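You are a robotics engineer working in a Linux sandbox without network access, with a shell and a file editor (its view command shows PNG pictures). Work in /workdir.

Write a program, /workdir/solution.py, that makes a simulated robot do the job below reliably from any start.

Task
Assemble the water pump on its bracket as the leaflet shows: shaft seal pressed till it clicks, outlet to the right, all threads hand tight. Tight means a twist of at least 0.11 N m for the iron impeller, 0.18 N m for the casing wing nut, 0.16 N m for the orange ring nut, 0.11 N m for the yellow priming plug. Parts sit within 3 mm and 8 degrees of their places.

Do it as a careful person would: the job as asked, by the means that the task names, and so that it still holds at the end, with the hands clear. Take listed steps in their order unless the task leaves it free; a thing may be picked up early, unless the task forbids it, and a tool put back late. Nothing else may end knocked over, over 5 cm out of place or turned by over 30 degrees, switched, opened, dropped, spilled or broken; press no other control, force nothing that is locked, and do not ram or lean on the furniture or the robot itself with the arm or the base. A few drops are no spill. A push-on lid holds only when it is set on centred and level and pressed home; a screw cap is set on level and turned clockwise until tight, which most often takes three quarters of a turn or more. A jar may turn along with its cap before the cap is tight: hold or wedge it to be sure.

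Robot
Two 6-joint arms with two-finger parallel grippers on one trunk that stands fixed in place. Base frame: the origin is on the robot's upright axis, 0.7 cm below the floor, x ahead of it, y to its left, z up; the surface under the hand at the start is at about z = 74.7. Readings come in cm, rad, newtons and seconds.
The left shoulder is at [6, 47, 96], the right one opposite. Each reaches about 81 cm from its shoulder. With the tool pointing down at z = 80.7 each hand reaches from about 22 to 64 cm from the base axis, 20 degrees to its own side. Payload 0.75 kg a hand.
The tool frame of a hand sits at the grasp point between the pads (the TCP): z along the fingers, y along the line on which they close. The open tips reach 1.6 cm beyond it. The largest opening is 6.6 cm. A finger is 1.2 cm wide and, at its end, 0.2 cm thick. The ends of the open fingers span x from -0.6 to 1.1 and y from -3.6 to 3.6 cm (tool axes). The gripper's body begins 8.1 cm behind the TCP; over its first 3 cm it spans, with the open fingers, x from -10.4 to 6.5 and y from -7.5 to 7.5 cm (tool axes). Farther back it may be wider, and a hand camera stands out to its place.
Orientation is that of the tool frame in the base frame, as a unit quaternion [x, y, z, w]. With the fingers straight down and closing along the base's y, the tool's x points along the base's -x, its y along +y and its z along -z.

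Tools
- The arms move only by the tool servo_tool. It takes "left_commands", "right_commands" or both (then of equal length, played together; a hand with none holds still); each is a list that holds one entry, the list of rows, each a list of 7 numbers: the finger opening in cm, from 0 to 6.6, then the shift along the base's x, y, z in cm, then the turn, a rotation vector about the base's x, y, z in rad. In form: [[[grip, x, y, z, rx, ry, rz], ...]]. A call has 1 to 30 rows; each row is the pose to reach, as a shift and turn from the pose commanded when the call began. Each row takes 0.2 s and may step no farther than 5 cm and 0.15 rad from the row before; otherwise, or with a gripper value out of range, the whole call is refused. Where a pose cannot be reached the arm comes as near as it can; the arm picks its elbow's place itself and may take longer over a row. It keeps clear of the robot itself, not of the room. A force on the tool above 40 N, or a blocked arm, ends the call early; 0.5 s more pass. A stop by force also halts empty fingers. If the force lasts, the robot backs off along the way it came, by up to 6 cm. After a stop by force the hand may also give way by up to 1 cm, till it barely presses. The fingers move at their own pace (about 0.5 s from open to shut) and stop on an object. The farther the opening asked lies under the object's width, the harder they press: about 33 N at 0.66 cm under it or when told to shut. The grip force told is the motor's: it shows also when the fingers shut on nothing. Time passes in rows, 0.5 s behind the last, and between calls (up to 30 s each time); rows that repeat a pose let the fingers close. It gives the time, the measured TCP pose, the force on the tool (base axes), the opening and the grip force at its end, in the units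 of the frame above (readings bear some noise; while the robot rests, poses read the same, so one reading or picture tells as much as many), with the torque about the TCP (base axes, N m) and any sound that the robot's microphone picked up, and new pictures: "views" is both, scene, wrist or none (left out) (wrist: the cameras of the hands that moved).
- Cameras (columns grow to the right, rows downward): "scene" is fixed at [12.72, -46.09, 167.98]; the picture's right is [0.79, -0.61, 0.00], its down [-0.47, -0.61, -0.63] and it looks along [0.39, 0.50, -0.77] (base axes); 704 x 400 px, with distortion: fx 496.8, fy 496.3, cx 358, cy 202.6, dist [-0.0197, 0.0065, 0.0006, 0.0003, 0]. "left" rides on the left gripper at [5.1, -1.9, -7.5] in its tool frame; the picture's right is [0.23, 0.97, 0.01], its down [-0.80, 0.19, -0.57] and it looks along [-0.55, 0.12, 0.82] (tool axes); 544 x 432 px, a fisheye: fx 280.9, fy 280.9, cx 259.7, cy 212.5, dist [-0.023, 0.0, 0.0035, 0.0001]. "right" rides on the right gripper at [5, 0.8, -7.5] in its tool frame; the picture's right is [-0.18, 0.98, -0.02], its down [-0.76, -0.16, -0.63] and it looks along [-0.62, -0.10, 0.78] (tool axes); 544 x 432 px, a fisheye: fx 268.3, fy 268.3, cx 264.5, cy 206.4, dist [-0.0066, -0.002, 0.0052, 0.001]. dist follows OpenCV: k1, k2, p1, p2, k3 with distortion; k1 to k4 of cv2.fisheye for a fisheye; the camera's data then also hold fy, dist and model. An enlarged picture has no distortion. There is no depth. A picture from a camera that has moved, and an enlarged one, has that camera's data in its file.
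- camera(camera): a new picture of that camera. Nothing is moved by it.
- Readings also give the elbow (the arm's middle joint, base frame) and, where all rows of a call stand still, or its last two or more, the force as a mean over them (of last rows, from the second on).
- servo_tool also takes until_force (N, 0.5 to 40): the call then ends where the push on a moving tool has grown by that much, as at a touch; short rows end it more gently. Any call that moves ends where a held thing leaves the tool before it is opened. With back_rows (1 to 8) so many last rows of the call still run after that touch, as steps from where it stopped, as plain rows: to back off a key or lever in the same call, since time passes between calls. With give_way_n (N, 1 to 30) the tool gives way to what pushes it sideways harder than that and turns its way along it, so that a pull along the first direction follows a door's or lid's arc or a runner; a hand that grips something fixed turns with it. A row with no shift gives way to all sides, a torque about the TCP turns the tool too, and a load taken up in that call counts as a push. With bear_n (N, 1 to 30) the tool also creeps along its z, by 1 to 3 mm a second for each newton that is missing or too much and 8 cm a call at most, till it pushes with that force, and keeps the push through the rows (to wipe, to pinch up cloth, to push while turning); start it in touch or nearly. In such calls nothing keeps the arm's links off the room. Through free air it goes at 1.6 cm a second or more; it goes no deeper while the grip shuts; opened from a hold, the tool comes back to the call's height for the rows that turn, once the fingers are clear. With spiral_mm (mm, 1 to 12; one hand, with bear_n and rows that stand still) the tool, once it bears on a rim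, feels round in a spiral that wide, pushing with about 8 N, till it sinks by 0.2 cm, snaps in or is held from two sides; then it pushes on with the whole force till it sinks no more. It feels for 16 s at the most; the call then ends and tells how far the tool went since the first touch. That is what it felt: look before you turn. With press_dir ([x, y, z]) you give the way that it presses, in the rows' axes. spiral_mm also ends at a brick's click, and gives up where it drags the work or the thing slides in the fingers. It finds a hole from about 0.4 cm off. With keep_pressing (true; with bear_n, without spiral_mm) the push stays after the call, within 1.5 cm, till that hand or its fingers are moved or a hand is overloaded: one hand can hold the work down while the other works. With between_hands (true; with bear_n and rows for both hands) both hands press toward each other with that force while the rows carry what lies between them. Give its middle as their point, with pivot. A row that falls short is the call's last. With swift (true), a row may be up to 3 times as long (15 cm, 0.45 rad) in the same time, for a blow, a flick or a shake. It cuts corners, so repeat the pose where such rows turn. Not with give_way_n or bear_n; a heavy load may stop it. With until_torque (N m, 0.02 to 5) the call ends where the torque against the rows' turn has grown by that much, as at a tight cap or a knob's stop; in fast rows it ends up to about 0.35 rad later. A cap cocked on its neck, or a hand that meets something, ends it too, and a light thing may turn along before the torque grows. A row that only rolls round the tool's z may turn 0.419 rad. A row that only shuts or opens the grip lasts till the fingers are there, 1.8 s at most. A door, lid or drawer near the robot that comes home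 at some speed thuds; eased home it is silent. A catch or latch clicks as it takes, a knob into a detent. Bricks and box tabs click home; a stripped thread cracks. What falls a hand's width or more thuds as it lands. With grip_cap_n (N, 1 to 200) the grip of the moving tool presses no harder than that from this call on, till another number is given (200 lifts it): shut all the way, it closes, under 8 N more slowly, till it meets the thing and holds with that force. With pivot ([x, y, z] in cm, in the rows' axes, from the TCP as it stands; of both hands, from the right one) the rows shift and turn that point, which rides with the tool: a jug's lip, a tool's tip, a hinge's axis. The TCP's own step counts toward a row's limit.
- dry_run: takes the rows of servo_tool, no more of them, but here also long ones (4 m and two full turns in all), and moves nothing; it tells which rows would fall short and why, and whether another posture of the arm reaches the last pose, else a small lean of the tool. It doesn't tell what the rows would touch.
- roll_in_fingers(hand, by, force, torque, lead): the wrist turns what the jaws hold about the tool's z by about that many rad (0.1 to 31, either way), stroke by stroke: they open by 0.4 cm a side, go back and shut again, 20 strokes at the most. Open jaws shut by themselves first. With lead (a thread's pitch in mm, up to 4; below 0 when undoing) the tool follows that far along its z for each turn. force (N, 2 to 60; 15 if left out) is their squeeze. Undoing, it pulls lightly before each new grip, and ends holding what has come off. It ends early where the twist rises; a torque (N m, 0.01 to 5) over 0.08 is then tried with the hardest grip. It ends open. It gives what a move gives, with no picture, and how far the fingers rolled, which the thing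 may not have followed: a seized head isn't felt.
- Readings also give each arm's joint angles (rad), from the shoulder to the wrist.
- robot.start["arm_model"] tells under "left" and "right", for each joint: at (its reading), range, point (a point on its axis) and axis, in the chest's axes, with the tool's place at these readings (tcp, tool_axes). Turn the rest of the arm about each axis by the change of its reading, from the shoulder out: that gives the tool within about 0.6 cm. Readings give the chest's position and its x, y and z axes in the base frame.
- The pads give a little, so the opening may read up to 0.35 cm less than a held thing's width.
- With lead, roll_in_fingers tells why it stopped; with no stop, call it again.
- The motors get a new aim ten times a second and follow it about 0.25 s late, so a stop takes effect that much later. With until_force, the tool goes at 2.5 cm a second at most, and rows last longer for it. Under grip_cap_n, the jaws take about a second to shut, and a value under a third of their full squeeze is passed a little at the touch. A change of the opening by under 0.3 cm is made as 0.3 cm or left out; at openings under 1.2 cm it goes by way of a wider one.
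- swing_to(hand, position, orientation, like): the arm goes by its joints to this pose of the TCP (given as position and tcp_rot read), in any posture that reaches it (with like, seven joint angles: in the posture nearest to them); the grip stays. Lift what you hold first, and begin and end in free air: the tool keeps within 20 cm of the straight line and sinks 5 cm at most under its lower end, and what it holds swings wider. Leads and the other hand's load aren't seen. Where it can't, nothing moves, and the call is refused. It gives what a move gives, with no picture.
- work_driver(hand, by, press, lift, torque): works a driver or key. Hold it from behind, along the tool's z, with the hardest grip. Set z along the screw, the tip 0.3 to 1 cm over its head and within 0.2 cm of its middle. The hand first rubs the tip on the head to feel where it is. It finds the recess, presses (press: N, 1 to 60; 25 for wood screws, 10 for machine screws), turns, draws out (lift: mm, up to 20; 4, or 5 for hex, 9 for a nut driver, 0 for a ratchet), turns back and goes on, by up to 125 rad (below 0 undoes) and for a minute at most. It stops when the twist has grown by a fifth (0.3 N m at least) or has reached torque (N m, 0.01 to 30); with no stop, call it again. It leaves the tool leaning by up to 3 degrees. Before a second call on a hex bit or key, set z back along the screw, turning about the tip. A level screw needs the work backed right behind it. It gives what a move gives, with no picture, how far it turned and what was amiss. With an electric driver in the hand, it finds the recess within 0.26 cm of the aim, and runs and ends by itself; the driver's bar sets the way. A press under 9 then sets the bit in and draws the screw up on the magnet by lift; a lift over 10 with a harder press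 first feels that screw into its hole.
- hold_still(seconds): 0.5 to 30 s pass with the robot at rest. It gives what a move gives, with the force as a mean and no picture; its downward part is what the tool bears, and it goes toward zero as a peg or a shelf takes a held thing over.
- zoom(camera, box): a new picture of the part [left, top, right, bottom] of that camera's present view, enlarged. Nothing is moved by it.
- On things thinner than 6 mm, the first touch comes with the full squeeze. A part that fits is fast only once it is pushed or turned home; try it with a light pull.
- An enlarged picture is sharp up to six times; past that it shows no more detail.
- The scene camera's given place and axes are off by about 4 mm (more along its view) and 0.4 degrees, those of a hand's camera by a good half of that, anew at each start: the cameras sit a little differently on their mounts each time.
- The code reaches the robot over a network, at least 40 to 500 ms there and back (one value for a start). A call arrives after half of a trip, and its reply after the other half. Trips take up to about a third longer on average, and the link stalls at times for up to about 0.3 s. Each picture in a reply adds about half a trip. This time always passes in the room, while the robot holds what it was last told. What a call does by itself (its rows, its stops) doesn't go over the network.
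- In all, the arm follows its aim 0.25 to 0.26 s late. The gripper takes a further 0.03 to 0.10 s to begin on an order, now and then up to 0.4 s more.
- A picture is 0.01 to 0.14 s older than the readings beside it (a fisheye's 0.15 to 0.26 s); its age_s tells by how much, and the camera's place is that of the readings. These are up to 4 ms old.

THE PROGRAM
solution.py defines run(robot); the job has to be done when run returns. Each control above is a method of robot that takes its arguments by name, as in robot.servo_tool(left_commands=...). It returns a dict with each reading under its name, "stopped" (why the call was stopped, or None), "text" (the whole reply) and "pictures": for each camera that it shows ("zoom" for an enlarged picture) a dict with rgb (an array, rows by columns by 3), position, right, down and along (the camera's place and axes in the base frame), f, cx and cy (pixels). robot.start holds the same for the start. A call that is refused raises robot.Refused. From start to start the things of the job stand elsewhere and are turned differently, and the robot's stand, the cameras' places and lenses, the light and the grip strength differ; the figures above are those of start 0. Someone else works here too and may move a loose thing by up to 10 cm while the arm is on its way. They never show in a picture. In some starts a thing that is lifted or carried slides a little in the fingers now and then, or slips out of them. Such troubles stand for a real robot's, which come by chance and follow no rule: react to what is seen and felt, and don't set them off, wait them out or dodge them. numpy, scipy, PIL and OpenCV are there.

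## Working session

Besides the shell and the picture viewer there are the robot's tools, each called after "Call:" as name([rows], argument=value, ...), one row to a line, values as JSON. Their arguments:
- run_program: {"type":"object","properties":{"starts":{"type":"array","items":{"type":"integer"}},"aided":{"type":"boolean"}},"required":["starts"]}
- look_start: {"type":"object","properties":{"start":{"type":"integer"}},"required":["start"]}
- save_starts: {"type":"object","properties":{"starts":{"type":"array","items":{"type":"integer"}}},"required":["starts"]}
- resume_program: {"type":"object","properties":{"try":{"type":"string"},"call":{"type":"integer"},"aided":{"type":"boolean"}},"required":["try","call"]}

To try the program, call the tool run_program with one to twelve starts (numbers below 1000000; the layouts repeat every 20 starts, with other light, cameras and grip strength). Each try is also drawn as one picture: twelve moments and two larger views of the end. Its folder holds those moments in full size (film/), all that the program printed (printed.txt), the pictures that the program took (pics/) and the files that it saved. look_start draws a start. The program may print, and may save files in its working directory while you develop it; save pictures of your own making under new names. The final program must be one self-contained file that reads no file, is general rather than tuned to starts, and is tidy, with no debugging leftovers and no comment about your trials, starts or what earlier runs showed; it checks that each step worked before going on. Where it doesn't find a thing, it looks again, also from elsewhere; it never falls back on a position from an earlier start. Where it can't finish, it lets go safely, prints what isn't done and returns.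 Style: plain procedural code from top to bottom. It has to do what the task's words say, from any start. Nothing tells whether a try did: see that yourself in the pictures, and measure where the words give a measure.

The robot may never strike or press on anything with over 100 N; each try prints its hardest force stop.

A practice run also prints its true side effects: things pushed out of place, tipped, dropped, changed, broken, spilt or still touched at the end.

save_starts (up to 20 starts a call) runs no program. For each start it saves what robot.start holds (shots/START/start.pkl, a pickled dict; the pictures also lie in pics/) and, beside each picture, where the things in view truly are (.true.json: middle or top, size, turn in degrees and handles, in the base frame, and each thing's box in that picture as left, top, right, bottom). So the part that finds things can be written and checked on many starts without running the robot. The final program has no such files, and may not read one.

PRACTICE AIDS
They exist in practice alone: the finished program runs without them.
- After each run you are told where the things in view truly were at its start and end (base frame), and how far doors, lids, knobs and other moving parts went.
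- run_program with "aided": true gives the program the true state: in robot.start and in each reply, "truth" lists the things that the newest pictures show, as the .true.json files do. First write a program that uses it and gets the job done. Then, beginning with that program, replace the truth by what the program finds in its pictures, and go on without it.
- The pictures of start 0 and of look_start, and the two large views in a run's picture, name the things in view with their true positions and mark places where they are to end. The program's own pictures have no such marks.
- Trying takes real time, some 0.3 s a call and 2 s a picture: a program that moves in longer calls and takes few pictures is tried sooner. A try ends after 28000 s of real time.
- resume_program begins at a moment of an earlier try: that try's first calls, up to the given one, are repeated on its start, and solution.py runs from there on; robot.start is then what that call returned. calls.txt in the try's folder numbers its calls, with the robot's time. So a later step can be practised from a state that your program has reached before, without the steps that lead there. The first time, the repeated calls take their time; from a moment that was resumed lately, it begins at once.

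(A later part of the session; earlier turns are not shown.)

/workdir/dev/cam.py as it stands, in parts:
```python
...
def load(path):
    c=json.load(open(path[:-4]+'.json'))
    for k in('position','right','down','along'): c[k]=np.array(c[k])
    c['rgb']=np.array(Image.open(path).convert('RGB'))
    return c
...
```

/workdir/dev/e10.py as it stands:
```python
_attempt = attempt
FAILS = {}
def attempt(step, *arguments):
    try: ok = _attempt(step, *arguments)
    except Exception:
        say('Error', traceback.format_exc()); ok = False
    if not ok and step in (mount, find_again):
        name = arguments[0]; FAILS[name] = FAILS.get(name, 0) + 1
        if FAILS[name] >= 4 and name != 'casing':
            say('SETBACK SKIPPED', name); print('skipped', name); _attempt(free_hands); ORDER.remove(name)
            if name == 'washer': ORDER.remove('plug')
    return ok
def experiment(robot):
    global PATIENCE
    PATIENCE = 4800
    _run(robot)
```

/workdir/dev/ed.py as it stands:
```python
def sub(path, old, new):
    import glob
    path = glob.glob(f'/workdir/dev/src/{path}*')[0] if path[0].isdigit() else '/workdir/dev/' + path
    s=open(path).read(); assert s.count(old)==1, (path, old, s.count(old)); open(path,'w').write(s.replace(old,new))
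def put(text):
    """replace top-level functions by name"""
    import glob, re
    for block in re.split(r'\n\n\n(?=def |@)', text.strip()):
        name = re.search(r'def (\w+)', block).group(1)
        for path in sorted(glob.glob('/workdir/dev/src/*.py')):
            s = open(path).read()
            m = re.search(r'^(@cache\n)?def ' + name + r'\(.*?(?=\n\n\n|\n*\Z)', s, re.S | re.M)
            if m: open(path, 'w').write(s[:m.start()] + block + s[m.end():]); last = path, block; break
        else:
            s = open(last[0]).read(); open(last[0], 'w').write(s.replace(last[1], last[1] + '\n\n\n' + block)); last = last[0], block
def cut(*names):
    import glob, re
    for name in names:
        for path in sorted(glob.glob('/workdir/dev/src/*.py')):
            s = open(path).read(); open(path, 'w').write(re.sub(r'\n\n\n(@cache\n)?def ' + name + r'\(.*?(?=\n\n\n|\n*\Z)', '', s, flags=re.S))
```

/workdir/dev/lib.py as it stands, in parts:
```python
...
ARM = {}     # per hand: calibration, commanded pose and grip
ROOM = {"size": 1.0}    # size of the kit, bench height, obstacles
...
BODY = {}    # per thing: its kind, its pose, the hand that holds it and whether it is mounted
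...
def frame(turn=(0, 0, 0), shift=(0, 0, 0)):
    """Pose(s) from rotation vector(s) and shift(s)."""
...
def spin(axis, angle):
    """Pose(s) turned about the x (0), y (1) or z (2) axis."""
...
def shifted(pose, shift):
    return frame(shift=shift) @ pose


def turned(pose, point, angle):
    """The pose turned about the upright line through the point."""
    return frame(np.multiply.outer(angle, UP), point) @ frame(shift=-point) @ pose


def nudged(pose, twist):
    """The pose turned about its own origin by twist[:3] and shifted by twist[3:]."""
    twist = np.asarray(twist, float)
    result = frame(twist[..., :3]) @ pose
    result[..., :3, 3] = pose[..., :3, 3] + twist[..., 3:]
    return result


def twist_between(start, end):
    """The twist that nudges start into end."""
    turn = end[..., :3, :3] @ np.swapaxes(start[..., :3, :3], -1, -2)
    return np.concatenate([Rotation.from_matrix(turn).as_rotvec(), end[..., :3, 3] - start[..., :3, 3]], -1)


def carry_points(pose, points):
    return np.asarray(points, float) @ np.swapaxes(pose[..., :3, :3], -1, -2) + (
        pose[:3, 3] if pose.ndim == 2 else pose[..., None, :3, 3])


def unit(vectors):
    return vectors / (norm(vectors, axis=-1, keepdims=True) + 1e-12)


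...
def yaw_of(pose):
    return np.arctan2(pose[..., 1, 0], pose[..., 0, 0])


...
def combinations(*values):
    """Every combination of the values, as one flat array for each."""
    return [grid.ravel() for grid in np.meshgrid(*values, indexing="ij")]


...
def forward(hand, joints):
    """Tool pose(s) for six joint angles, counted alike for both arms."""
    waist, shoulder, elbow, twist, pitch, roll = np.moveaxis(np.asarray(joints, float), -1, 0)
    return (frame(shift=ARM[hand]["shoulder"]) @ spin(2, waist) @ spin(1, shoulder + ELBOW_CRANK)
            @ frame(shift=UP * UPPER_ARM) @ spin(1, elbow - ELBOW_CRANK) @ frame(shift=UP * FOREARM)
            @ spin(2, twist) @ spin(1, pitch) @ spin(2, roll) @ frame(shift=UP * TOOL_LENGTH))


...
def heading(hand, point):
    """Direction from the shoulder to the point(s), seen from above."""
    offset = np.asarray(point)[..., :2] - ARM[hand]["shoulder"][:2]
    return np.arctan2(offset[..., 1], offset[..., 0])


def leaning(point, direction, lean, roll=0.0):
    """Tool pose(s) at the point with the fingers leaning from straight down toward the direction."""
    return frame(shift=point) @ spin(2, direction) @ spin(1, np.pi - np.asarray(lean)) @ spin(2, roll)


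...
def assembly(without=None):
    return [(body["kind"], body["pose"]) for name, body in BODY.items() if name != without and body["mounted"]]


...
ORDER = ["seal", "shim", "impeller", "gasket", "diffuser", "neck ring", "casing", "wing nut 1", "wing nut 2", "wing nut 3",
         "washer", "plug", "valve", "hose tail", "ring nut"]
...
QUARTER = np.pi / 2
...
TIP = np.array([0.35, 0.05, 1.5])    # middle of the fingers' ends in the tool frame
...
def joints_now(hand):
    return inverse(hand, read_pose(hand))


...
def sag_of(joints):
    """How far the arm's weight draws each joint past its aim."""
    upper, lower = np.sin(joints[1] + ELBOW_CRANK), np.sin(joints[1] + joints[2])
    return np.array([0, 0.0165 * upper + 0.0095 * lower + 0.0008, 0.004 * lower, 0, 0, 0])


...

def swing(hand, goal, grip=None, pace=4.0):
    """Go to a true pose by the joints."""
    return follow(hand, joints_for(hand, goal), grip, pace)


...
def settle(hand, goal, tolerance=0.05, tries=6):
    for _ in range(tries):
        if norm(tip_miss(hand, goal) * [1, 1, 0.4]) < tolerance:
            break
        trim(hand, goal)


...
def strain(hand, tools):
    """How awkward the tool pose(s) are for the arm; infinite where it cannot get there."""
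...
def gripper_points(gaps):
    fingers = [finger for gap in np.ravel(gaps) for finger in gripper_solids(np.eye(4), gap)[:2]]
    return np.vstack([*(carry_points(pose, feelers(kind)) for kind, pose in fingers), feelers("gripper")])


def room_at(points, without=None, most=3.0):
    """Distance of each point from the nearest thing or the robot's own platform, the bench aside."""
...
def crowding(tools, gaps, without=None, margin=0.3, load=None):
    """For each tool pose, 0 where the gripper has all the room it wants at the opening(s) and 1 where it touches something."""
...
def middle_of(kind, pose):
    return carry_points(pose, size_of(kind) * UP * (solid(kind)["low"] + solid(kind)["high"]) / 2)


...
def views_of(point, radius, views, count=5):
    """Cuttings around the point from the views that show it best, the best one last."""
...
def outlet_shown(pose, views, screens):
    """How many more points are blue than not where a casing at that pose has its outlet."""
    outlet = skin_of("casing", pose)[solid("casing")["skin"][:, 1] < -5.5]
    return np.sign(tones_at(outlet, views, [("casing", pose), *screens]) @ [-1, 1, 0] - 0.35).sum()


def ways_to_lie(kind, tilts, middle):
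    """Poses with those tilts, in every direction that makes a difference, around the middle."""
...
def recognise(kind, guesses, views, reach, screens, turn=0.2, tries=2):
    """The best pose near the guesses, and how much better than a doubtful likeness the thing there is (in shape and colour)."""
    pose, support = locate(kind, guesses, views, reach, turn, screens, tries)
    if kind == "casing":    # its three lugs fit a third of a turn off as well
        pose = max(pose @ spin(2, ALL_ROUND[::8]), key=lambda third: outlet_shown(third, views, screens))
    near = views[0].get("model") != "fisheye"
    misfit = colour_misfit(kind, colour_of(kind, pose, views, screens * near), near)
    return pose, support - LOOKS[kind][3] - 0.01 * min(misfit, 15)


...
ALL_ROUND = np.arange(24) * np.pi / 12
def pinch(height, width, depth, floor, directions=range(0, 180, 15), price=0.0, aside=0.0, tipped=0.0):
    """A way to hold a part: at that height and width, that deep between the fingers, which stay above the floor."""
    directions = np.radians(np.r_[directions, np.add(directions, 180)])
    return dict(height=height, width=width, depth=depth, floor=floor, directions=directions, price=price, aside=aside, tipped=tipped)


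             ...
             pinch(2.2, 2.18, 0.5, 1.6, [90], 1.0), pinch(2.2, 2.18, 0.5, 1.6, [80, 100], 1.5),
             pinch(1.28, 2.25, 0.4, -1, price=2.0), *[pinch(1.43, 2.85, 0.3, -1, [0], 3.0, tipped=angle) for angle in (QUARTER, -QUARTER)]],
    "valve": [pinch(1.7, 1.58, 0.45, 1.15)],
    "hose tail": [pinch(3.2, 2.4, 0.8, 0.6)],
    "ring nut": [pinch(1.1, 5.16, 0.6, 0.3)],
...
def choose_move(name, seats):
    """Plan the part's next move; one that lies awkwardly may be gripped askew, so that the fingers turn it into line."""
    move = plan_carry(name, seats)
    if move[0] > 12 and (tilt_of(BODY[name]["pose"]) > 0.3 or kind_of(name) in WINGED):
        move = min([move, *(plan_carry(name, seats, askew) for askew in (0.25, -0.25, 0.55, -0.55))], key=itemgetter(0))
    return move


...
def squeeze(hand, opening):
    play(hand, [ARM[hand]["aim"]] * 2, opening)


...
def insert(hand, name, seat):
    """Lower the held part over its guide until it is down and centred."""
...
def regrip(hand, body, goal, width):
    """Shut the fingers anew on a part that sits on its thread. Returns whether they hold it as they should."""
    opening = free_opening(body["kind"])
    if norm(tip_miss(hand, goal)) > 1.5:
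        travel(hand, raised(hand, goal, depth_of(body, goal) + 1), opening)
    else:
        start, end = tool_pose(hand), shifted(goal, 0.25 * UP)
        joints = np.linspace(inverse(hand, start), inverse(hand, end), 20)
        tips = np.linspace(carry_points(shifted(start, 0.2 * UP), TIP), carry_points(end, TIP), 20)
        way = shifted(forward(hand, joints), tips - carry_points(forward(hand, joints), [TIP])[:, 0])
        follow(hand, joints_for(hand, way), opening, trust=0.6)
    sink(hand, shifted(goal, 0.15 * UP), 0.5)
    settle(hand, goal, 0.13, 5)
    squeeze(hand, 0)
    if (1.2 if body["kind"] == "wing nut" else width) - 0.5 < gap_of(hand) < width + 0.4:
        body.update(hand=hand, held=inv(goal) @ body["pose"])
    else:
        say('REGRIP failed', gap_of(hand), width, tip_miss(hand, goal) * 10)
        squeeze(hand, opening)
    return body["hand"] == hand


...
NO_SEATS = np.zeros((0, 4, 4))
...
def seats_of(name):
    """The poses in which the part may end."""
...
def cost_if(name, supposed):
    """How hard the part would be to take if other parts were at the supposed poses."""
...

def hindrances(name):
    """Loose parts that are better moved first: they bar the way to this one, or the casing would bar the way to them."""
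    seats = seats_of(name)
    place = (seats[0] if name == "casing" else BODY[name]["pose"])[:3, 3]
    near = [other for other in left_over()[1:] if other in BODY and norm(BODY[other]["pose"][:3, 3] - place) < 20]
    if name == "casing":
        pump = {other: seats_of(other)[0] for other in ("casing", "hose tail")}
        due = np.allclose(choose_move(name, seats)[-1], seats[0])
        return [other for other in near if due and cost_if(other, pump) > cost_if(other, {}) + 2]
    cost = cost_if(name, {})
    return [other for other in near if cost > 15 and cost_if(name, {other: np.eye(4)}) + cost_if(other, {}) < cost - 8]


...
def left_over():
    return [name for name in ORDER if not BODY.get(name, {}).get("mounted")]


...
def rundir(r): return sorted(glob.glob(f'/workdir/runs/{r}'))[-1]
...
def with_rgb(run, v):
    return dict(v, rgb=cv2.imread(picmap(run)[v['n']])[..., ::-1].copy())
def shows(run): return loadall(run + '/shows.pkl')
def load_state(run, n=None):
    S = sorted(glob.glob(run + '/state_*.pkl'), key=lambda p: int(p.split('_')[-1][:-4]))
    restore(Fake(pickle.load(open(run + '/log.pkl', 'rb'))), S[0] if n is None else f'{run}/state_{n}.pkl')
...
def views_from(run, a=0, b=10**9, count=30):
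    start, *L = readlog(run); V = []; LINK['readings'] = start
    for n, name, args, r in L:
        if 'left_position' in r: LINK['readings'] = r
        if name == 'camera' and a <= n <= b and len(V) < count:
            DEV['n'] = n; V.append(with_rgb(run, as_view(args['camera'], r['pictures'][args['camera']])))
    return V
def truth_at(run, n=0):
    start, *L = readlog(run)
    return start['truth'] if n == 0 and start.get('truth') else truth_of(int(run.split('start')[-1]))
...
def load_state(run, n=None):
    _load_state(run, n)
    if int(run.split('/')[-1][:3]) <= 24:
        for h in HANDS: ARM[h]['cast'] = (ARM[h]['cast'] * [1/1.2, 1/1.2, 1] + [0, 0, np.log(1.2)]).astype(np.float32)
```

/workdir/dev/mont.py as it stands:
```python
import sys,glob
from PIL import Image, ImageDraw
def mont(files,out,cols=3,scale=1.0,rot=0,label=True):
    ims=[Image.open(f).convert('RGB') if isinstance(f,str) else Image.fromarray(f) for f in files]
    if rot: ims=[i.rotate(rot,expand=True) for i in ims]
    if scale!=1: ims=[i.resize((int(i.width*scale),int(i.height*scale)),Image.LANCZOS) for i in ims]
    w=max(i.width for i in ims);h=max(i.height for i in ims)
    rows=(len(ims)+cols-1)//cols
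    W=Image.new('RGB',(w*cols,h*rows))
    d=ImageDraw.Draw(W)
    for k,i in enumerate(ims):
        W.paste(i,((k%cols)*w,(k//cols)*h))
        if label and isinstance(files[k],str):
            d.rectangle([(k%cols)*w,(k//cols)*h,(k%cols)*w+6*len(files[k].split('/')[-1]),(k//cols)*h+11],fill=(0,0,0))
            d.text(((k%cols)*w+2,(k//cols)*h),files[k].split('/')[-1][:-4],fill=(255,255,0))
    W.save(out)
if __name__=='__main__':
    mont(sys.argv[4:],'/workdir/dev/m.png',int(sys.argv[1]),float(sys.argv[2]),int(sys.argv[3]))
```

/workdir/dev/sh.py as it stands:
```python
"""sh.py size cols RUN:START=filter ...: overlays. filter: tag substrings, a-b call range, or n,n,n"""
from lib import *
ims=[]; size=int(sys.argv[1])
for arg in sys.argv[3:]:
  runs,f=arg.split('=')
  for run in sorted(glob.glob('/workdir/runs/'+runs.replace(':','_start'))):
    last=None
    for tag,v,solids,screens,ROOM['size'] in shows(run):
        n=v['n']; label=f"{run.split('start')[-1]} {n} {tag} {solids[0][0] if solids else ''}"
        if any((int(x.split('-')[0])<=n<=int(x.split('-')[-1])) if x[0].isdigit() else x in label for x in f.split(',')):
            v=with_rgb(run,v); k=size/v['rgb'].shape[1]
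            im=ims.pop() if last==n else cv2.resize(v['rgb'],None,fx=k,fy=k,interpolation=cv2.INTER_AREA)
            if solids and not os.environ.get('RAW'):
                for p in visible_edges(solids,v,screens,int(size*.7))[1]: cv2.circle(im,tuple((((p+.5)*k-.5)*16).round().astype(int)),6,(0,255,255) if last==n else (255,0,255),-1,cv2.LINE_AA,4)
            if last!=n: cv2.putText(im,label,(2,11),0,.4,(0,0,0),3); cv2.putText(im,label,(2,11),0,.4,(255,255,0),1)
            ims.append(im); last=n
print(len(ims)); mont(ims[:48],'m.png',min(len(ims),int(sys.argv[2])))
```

```bash
cd /workdir/dev && cat > t.py <<'E'
from lib import *
import lib
lib.say=lambda *a:None
run=rundir('024_start17'); load_state(run); V=views_from(run)
place=np.array([63,0.7,ROOM['bench']+1.1])
pose,lk=recognise('plug',ways_to_lie('plug',[90,63],place),views_of(place,3,V),[1.2,1.2,.7],assembly())
print(pose,lk,BODY['bracket']['pose'][:3,3],ROOM['bench'],ARM['left']['offsets'])
BODY['plug']=dict(kind='plug',pose=pose,hand=None,mounted=False)
for d in np.arange(0,6.28,0.5)[int(sys.argv[1])::2]:
    P=BODY['plug']['pose']=turned(pose,middle_of('plug',pose),d)
    m=choose_move('plug',NO_SEATS); T=P@m[2]
    own=gripper_points(m[3]+np.array([0,.8])); pts=carry_points(T,own); r=room_at(pts,'plug'); c=1-r/np.minimum(.3+.12*norm(own-TIP,axis=-1),2.5)
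    print(round(d,1),round(m[0],1),m[1],m[3].round(2),'strain',strain(m[1],T).round(1),'crowd',crowding(T,m[3]+np.array([0,.8]),'plug').round(2),c.max().round(2),own[c.argmax()],pts[c.argmax()],round(choose_move('plug',seats_of('plug'))[0],1),flush=True)
E
./par t.py
```

```text
[[ 0.11 -0.89  0.45 62.33]
 [-0.02  0.45  0.89 -1.13]
 [-0.99 -0.11  0.03 75.51]
 [ 0.    0.    0.    1.  ]] 0.1317117033013836 [52.38 -3.19 77.73] 74.52549111255387 [ 0.02  0.    0.   -0.08  0.    0.02]
0.0 54.7 left 3.27 strain 5.3 crowd 1.36 1.03 [ 2.36 -4.   -4.25] [56.11  0.59 77.34] 63.7
1.0 50.1 left 1.83 strain 4.5 crowd 1.2 1.12 [ 2.15 -3.28 -3.72] [56.52 -0.16 77.55] 57.4
2.0 54.2 left 1.59 strain 4.7 crowd 1.33 1.06 [ 2.36 -3.16 -4.25] [55.97  0.65 77.17] 61.4
3.0 35.7 left 2.77 strain 5.4 crowd 1.16 1.06 [ 1.87 -3.96 -9.85] [53.06  2.28 81.74] 44.7
4.0 78.9 right 3.27 strain 6.1 crowd 1.74 1.74 [ 4.9   1.2  -7.12] [54.71 -4.63 76.56] 87.4
5.0 73.6 right 3.87 strain 5.8 crowd 1.49 1.44 [ 4.9   3.02 -8.03] [53.95 -5.52 77.02] 82.5
6.0 55.2 left 2.77 strain 5.3 crowd 1.43 0.84 [0.77 1.64 1.28] [63.88  1.42 75.23] 62.8
[[ 0.11 -0.89  0.45 62.33]
 [-0.02  0.45  0.89 -1.13]
 [-0.99 -0.11  0.03 75.51]
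 [ 0.    0.    0.    1.  ]] 0.1317117033013836 [52.38 -3.19 77.73] 74.52549111255387 [ 0.02  0.    0.   -0.08  0.    0.02]
0.5 73.6 left 1.59 strain 3.8 crowd 1.58 0.83 [-0.08  1.05  1.5 ] [63.44  1.1  75.87] 83.1
1.5 45.2 left 0.73 strain 4.5 crowd 1.24 0.95 [ 3.99 -3.05 -8.03] [52.85  2.68 79.05] 52.5
2.5 53.2 left 3.87 strain 5.6 crowd 1.15 1.15 [ 2.36 -4.3  -4.25] [55.9  -0.6  77.17] 63.4
3.5 49.7 left 3.87 strain 5.4 crowd 1.23 1.18 [ 1.74 -4.44 -3.  ] [56.99 -0.93 77.39] 58.4
4.5 78.9 right 3.27 strain 6.1 crowd 1.74 1.74 [ 4.9   1.2  -7.12] [54.71 -4.63 76.56] 87.7
5.5 57.0 left 3.87 strain 5.4 crowd 1.33 1.25 [ 2.36 -4.3  -4.25] [55.91  0.24 77.33] 64.6
```

```bash
cd /workdir/dev && cat > t.py <<'E'
from lib import *
import lib
lib.say=lambda *a:None
run=rundir('024_start17'); load_state(run)
m=np.array([62.97,0.14,75.55]); h='left'
for aside in (0,1,1.8):
  for gap in ([2.9,3.7],[2.9,6.6]):
    if aside and gap[1]<6: continue
    off,lean,roll,short=combinations(np.arange(-.6,.61,.1),np.arange(.7,1.1,.05),np.arange(-.9,.91,.15),[0,.5])
    for sg in (1,-1):
        T=leaning(m,heading(h,m)+off,lean,roll)@frame(shift=-TIP+[0,0,0.3])
        T=shifted(T,sg*aside*unit(T[:,:3,1]*[1,1,0])-short[:,None]*unit(T[:,:3,2]*[1,1,0]))
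        ok=np.flatnonzero(np.isfinite(strain(h,T)))
        c=crowding(T[ok],gap,'plug')
        print(sg*aside,gap,len(ok),[(c[j].round(2),off[ok[j]].round(1),lean[ok[j]].round(2),roll[ok[j]].round(2),short[ok[j]]) for j in np.argsort(c)[:3]].__repr__().replace('np.float64',''))
        if not aside: break
E
python3 t.py; RAW=1 python3 sh.py 400 3 024:17=150-175; python3 - <<'E'
import sys; sys.path.insert(0,'/workdir/dev')
from lib import *
run=rundir('024_start17'); load_state(run); V=views_from(run,count=44)
C=views_of(np.array([59,1,76.]),9,V,4)
mont([cv2.resize(c['rgb'],(400,400)) for c in C],'/workdir/dev/m.png',4)
E
```

```text
0 [2.9, 3.7] 706 [((0.92), (-0.2), (0.85), (-0.45), (0.5)), ((0.93), (-0.1), (0.85), (-0.45), (0.5)), ((0.97), (0.1), (0.85), (-0.45), (0.5))]
0 [2.9, 6.6] 706 [((1.0), (-0.0), (0.8), (-0.3), (0.5)), ((1.04), (-0.0), (0.85), (-0.3), (0.5)), ((1.05), (0.1), (0.85), (-0.3), (0.5))]
1 [2.9, 6.6] 701 [((0.94), (0.1), (0.8), (-0.3), (0.5)), ((0.94), (-0.0), (0.8), (-0.3), (0.5)), ((0.95), (-0.0), (0.85), (-0.3), (0.0))]
-1 [2.9, 6.6] 711 [((1.0), (-0.0), (0.9), (-0.3), (0.0)), ((1.14), (-0.0), (0.85), (-0.3), (0.5)), ((1.17), (-0.1), (0.85), (-0.3), (0.5))]
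1.8 [2.9, 6.6] 716 [((0.89), (0.1), (0.8), (-0.3), (0.5)), ((0.89), (0.2), (0.85), (-0.15), (0.0)), ((0.89), (-0.2), (1.05), (-0.15), (0.0))]
-1.8 [2.9, 6.6] 726 [((1.24), (-0.0), (0.95), (-0.3), (0.0)), ((1.26), (-0.4), (1.1), (-0.15), (0.5)), ((1.26), (-0.1), (0.85), (-0.3), (0.5))]
8
```

View /workdir/dev/m.png

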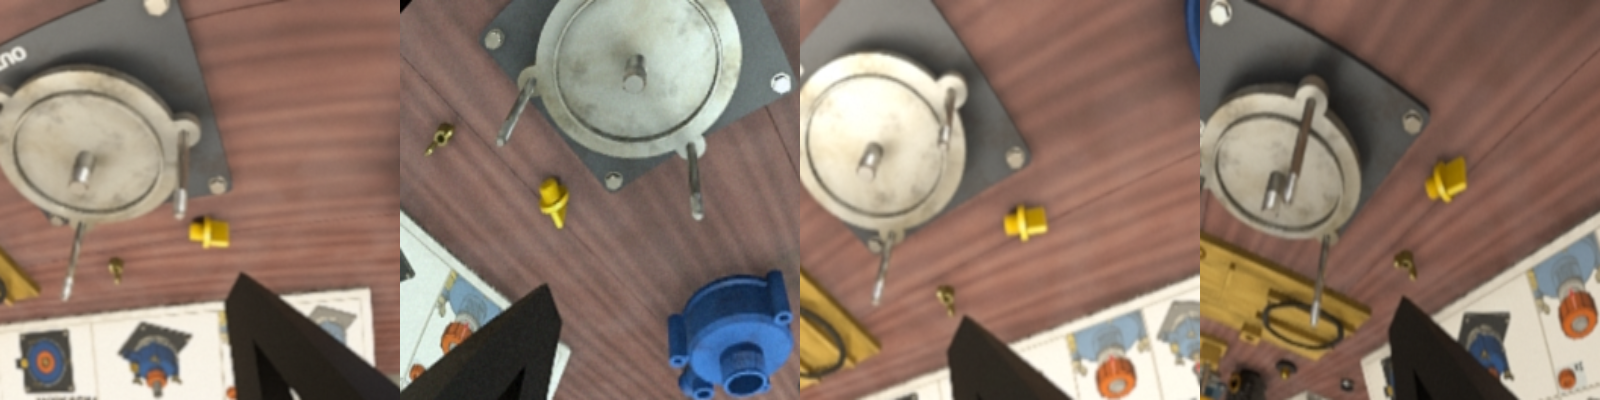

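Call:
save_starts(starts=[37,57,77,33,53,35,55])

```text
shots/37: start.pkl, pics/000_scene.true.json, pics/000_right.true.json, pics/000_left.true.json
shots/57: start.pkl, pics/000_scene.true.json, pics/000_right.true.json, pics/000_left.true.json
shots/77: start.pkl, pics/000_scene.true.json, pics/000_right.true.json, pics/000_left.true.json
shots/33: start.pkl, pics/000_scene.true.json, pics/000_right.true.json, pics/000_left.true.json
shots/53: start.pkl, pics/000_scene.true.json, pics/000_right.true.json, pics/000_left.true.json
shots/35: start.pkl, pics/000_scene.true.json, pics/000_right.true.json, pics/000_left.true.json
shots/55: start.pkl, pics/000_scene.true.json, pics/000_right.true.json, pics/000_left.true.json
```

```bash
cd /workdir/dev && cat > p3.py <<'E'
from ed import *
sub('40', '''pinch(1.28, 2.25, 0.4, -1, price=2.0), *[pinch(1.43, 2.85, 0.3, -1, [0], 3.0, tipped=angle) for angle in (QUARTER, -QUARTER)]],''',
 '''pinch(1.28, 2.25, 0.4, -1, price=2.0),
             *[pinch(1.43, 2.85 + abs(angle), 0.3 - abs(angle), -1, [0, 90], 3.0 + 5 * abs(angle), tipped=side * QUARTER + angle)
               for side in (1, -1) for angle in (0, 0.33, -0.33)]],''')
put('''def hindrances(name):
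    """Loose parts that are better moved first: they bar the way to this one, or the growing pump would bar the way to them."""
    def near(other):
        return [part for part in left_over()[1:] if part in BODY and norm((BODY[part]["pose"] - BODY[other]["pose"])[:3, 3]) < 20]

    seats, cost = seats_of(name), cost_if(name, {})
    found = [other for other in near(name) if cost > 15 and cost_if(name, {other: np.eye(4)}) + cost_if(other, {}) < cost - 8]
    if name == "seal" or name == "casing" and np.allclose(choose_move(name, seats)[-1], seats[0]):
        pump = {other: seats_of(other)[0] for other in ("casing", "hose tail")}
        found += [other for other in near("bracket") if ORDER.index(other) > ORDER.index("casing")
                  and 18 * (name == "seal") <= cost_if(other, {}) < cost_if(other, pump) - 2]
    return found''')
E
python3 p3.py && ./b e10 && cat > t.py <<'E'
from lib import *
import lib
lib.say=lambda *a:None
run=rundir('024_start17'); load_state(run); V=views_from(run)
place=np.array([63,0.7,ROOM['bench']+1.1])
pose,lk=recognise('plug',ways_to_lie('plug',[90,63],place),views_of(place,3,V),[1.2,1.2,.7],assembly())
BODY['plug']=dict(kind='plug',pose=pose,hand=None,mounted=False)
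print(hindrances('seal'))
for d in np.array([0,.2,-.2,.5,1,1.5,2,3.1,4,5])[int(sys.argv[1])::2]:
    P=BODY['plug']['pose']=turned(pose,middle_of('plug',pose),d)
    m=choose_move('plug',NO_SEATS); T=P@m[2]
    own=gripper_points(m[3]+np.array([0,.8])); pts=carry_points(T,own); r=room_at(pts,'plug'); c=1-r/np.minimum(.3+.12*norm(own-TIP,axis=-1),2.5)
    print(round(d,1),round(m[0],1),m[1],m[3].round(2),'strain',strain(m[1],T).round(1),'crowd',crowding(T,m[3]+np.array([0,.8]),'plug').round(2),c.max().round(2),own[c.argmax()],T[2,1].round(2),flush=True)
E
./par t.py
```

```text
['plug']
0.0 28.0 left 3.09 strain 4.8 crowd 0.95 0.89 [0.45 1.58 1.28] -0.29
-0.2 36.7 left 3.59 strain 4.8 crowd 0.99 0.99 [ 4.9  -3.05 -8.03] -0.29
1.0 50.1 left 1.83 strain 4.5 crowd 1.2 1.12 [ 2.15 -3.28 -3.72] -0.06
2.0 54.2 left 1.59 strain 4.7 crowd 1.33 1.06 [ 2.36 -3.16 -4.25] 0.11
4.0 55.1 left 4.19 strain 4.8 crowd 1.12 1.06 [ 1.74 -4.2  -3.  ] -0.07
['plug']
0.2 29.8 left 3.59 strain 4.9 crowd 0.95 0.84 [0.16 1.83 1.5 ] -0.29
0.5 37.0 left 4.19 strain 4.9 crowd 0.95 0.8 [ 1.87 -5.78 -9.85] -0.29
1.5 45.2 left 0.73 strain 4.5 crowd 1.24 0.95 [ 3.99 -3.05 -8.03] -0.06
3.1 23.0 left 3.09 strain 5.0 crowd 0.82 0.82 [-0.08  1.8   1.5 ] -0.35
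5.0 65.6 right 3.59 strain 5.2 crowd 1.52 1.52 [ 6.42  3.02 -8.03] -0.07
```

```bash
cd /workdir/dev && python3 - <<'E'
import json
for ks,w in (((17,37,57,77),'priming'),((13,33,53),'pump casing'),((15,35,55),'wing')):
  for k in ks:
    d={}
    for c in ('scene','left','right'):
        for t in json.load(open(f'/workdir/shots/{k}/pics/000_{c}.true.json'))['things']:
            if w in t['name']: d[tuple(t['centre'])]=(t.get('yaw'),t.get('tilt'))
    print(k,d)
E
```

```text
17 {(63.0, 0.7, 75.7): (-115.0, 90)}
37 {(63.0, 0.7, 75.7): (-115.0, 90)}
57 {(63.0, 0.7, 75.7): (-115.0, 90)}
77 {(63.0, 0.7, 75.7): (-115.0, 90)}
13 {(66.6, 3.0, 76.6): (-109.0, 0)}
33 {(66.6, 3.0, 76.6): (-109.0, 0)}
53 {(66.6, 3.0, 76.6): (-109.0, 0)}
15 {(29.7, -10.9, 75.4): (-80.0, 0), (34.6, -10.7, 75.4): (25.0, 0), (30.8, -17.7, 75.4): (-171.0, 0)}
35 {(29.7, -10.9, 75.4): (-80.0, 0), (34.6, -10.7, 75.4): (25.0, 0), (30.8, -17.7, 75.4): (-171.0, 0)}
55 {(29.7, -10.9, 75.4): (-80.0, 0), (34.6, -10.7, 75.4): (25.0, 0), (30.8, -17.7, 75.4): (-171.0, 0)}
```

```bash
cd /workdir/dev && free -m; cat /sys/fs/cgroup/memory.max; df -h /workdir | tail -1; grep -h real ../runs/024*/printed.txt; cat > t.py <<'E'
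from lib import *
for run in sorted(glob.glob('/workdir/runs/024_start*'))[int(sys.argv[1])::2]:
    load_state(run); out=[]; ty=[t['yaw'] for t in truth_at(run) if 'pump casing' in t['name']]
    for tag,v,solids,screens,ROOM['size'] in shows(run):
        if solids and solids[0][0]=='casing' and len(out)<9:
            v=with_rgb(run,v); P=solids[0][1]
            out.append(f"{v['n']}{tag[0]}{np.degrees(yaw_of(P))-90:.0f}"+str([int(outlet_shown(P@spin(2,a),[v],screens)) for a in ALL_ROUND[::8]]).replace(' ',''))
    print(run[-7:],ty,*out,flush=True)
E
./par t.py
```

```text
               total        used        free      shared  buff/cache   available
Mem:            3984         423        3368          13         466        3561
Swap:              0           0           0
/dev/vda        252G  8.5G   73G  11% /
real 10377 cpu 394 pics 538 mem 376
real 6554 cpu 252 pics 475 mem 330
real 10397 cpu 261 pics 506 mem 382
real 5920 cpu 231 pics 372 mem 326
real 11604 cpu 397 pics 498 mem 350
real 10541 cpu 258 pics 409 mem 419
real 8036 cpu 312 pics 389 mem 377
real 7655 cpu 408 pics 489 mem 375
real 11616 cpu 447 pics 563 mem 385
real 9071 cpu 233 pics 387 mem 403
start11 [-121.0] 148i-1[-59,-58,31] 1859s-1[-43,-33,10] 1866s-1[-38,-26,9] 1884w-1[-36,-46,21] 1886w-89[-36,-47,14] 1889w-89[-36,-47,14] 1929w-89[-36,-48,17] 1932s-89[-41,-47,4]
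start15 [-6.0] 148i-6[40,-62,-56] 1554s-6[38,-48,-1] 1561s-6[29,-48,0] 1573w-6[6,-44,-1] 1575w-96[7,-40,-1] 1578w-95[6,-44,-1] 1606w-95[6,-44,-1] 1609s-96[35,-51,-1]
start17 [21.0] 148i21[46,-63,-56] 950s21[9,-47,-1] 961s21[-4,-59,-1] 977w20[-1,-55,-7] 980w-97[-1,-51,-7] 982w-97[-1,-39,-7] 1016w-96[-1,-57,-7] 1019s-96[4,-34,-1]
start19 [-112.0] 148i-112[35,-48,-59] 1020s-112[38,-46,5] 1024s-112[34,-44,7] 1040i-113[39,-46,-55] 1042s-113[36,-47,1] 1047s-113[40,-44,7] 1058w-112[24,-42,4] 1060w-97[17,-40,4] 1062w-97[17,-37,1]
_start6 [-90.0] 148i-90[40,-47,-38] 1772s-90[29,-53,0] 1778s-90[26,-52,0] 1796w-90[0,-51,-4] 1798w-94[1,-44,-4] 1802w-94[2,-43,-4] 1839w-94[3,-48,-4] 1842s-95[30,-54,-1]
start13 [-109.0] 148i12[-51,15,47] 2307s11[-37,6,48] 2313s11[-34,6,32] 2332i12[-51,17,41] 2334s12[-41,-1,38] 2341s12[-35,6,32] 2373i13[-46,-30,43] 2375s13[-31,0,37] 2381s13[-24,1,33]
start16 [-166.0] 147i-166[52,-51,-27] 1850s-166[20,-28,-53] 1858s-166[14,-23,-49] 1873w-165[37,-5,-59] 1887i-120[39,-50,-51] 1890s-120[5,-43,-47] 1898s-120[4,-43,-47] 1911w-121[34,-29,-38] 1919i-121[40,-50,-54]
start18 [-110.0] 148i-110[54,-59,-56] 1082s-110[32,-53,0] 1086s-110[26,-53,-3] 1101w-110[-1,-48,-7] 1103w-103[4,-30,-7] 1106w-103[-4,-36,-7] 1139w-103[-4,-42,-3] 1142s-103[15,-53,-1]
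_start3 [-173.0] 147i-173[63,-57,-53] 791s-173[10,-58,-38] 798s-173[14,-61,-35] 809w-173[40,-44,-7] 834i-150[40,-41,-70] 837s-150[32,-61,-37] 848s-150[19,-60,-34] 866w-150[41,-58,-6] 868w-92[35,-60,-6]
_start8 [-95.0] 148i-94[36,-47,-53] 1104s-94[37,-38,2] 1114s-94[35,-37,0] 1125w-94[23,-14,-6] 1127w-96[21,-4,-5] 1131w-96[21,-2,-5] 1162w-95[20,-16,-6] 1165s-95[39,-43,-1]cat: /sys/fs/cgroup/memory.max: No such file or directory
```

```bash
cd /workdir/dev && cat > p3.py <<'E'
from ed import *
sub('35', '''        pose = max(pose @ spin(2, ALL_ROUND[::8]), key=lambda third: outlet_shown(third, views, screens))
''', '''        thirds = pose @ spin(2, ALL_ROUND[::8])
        pose = thirds[np.argmax(np.add([outlet_shown(third, views, screens) for third in thirds], [25, 0, 0]))]
''')
sub('50', '''    settle(hand, goal, 0.13, 5)
    squeeze(hand, 0)
''', '''    settle(hand, goal, 0.13, 5)
    reckon_aim(hand)
    squeeze(hand, 0)
''')
sub('20', '''def swing(hand''', '''def reckon_aim(hand):
    """Bring the believed aim nearer to the one that would hold the arm where it now is."""
    arm, joints = ARM[hand], joints_now(hand)
    arm["aim"] = nudged(arm["aim"], 0.6 * twist_between(arm["aim"], forward(hand, joints + arm["slack"] - sag_of(joints))))


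def swing(hand''')
E
python3 p3.py && sed -i 's/PATIENCE = 4800/PATIENCE = 5500/' e10.py && ./b e10 && (python3 t_plan.py 17 7 > o0 & python3 t_plan.py 1 6; wait; cat o0); cat > t.py <<'E'
from lib import *
run=rundir('024_start13'); load_state(run)
for tag,v,solids,screens,ROOM['size'] in shows(run):
    if v['n']==148:
        p,l=recognise('casing',solids[0][1],[with_rgb(run,v)],[.7,.7,.25],screens); print(np.degrees(yaw_of(p))-90,l)
E
python3 t.py; python3 -m pyflakes ../solution.py 2>&1 | head
```

```text
1 [49.  8.] plug:r5 ['casi>wing nut 2:3'] 53s
6 [51. -7.] plug:r4 ['casi>wing nut 2:1'] 50s
17 [52. -3.] wing1:r7 wing2:r3(15-110) plug:l30r7 [] 49s
7 [48. -0.] plug:l9l5 ['casi>plug:6'] 56s
-108.45166860317977 0.06720207891059571
python3.13: No module named pyflakes
```

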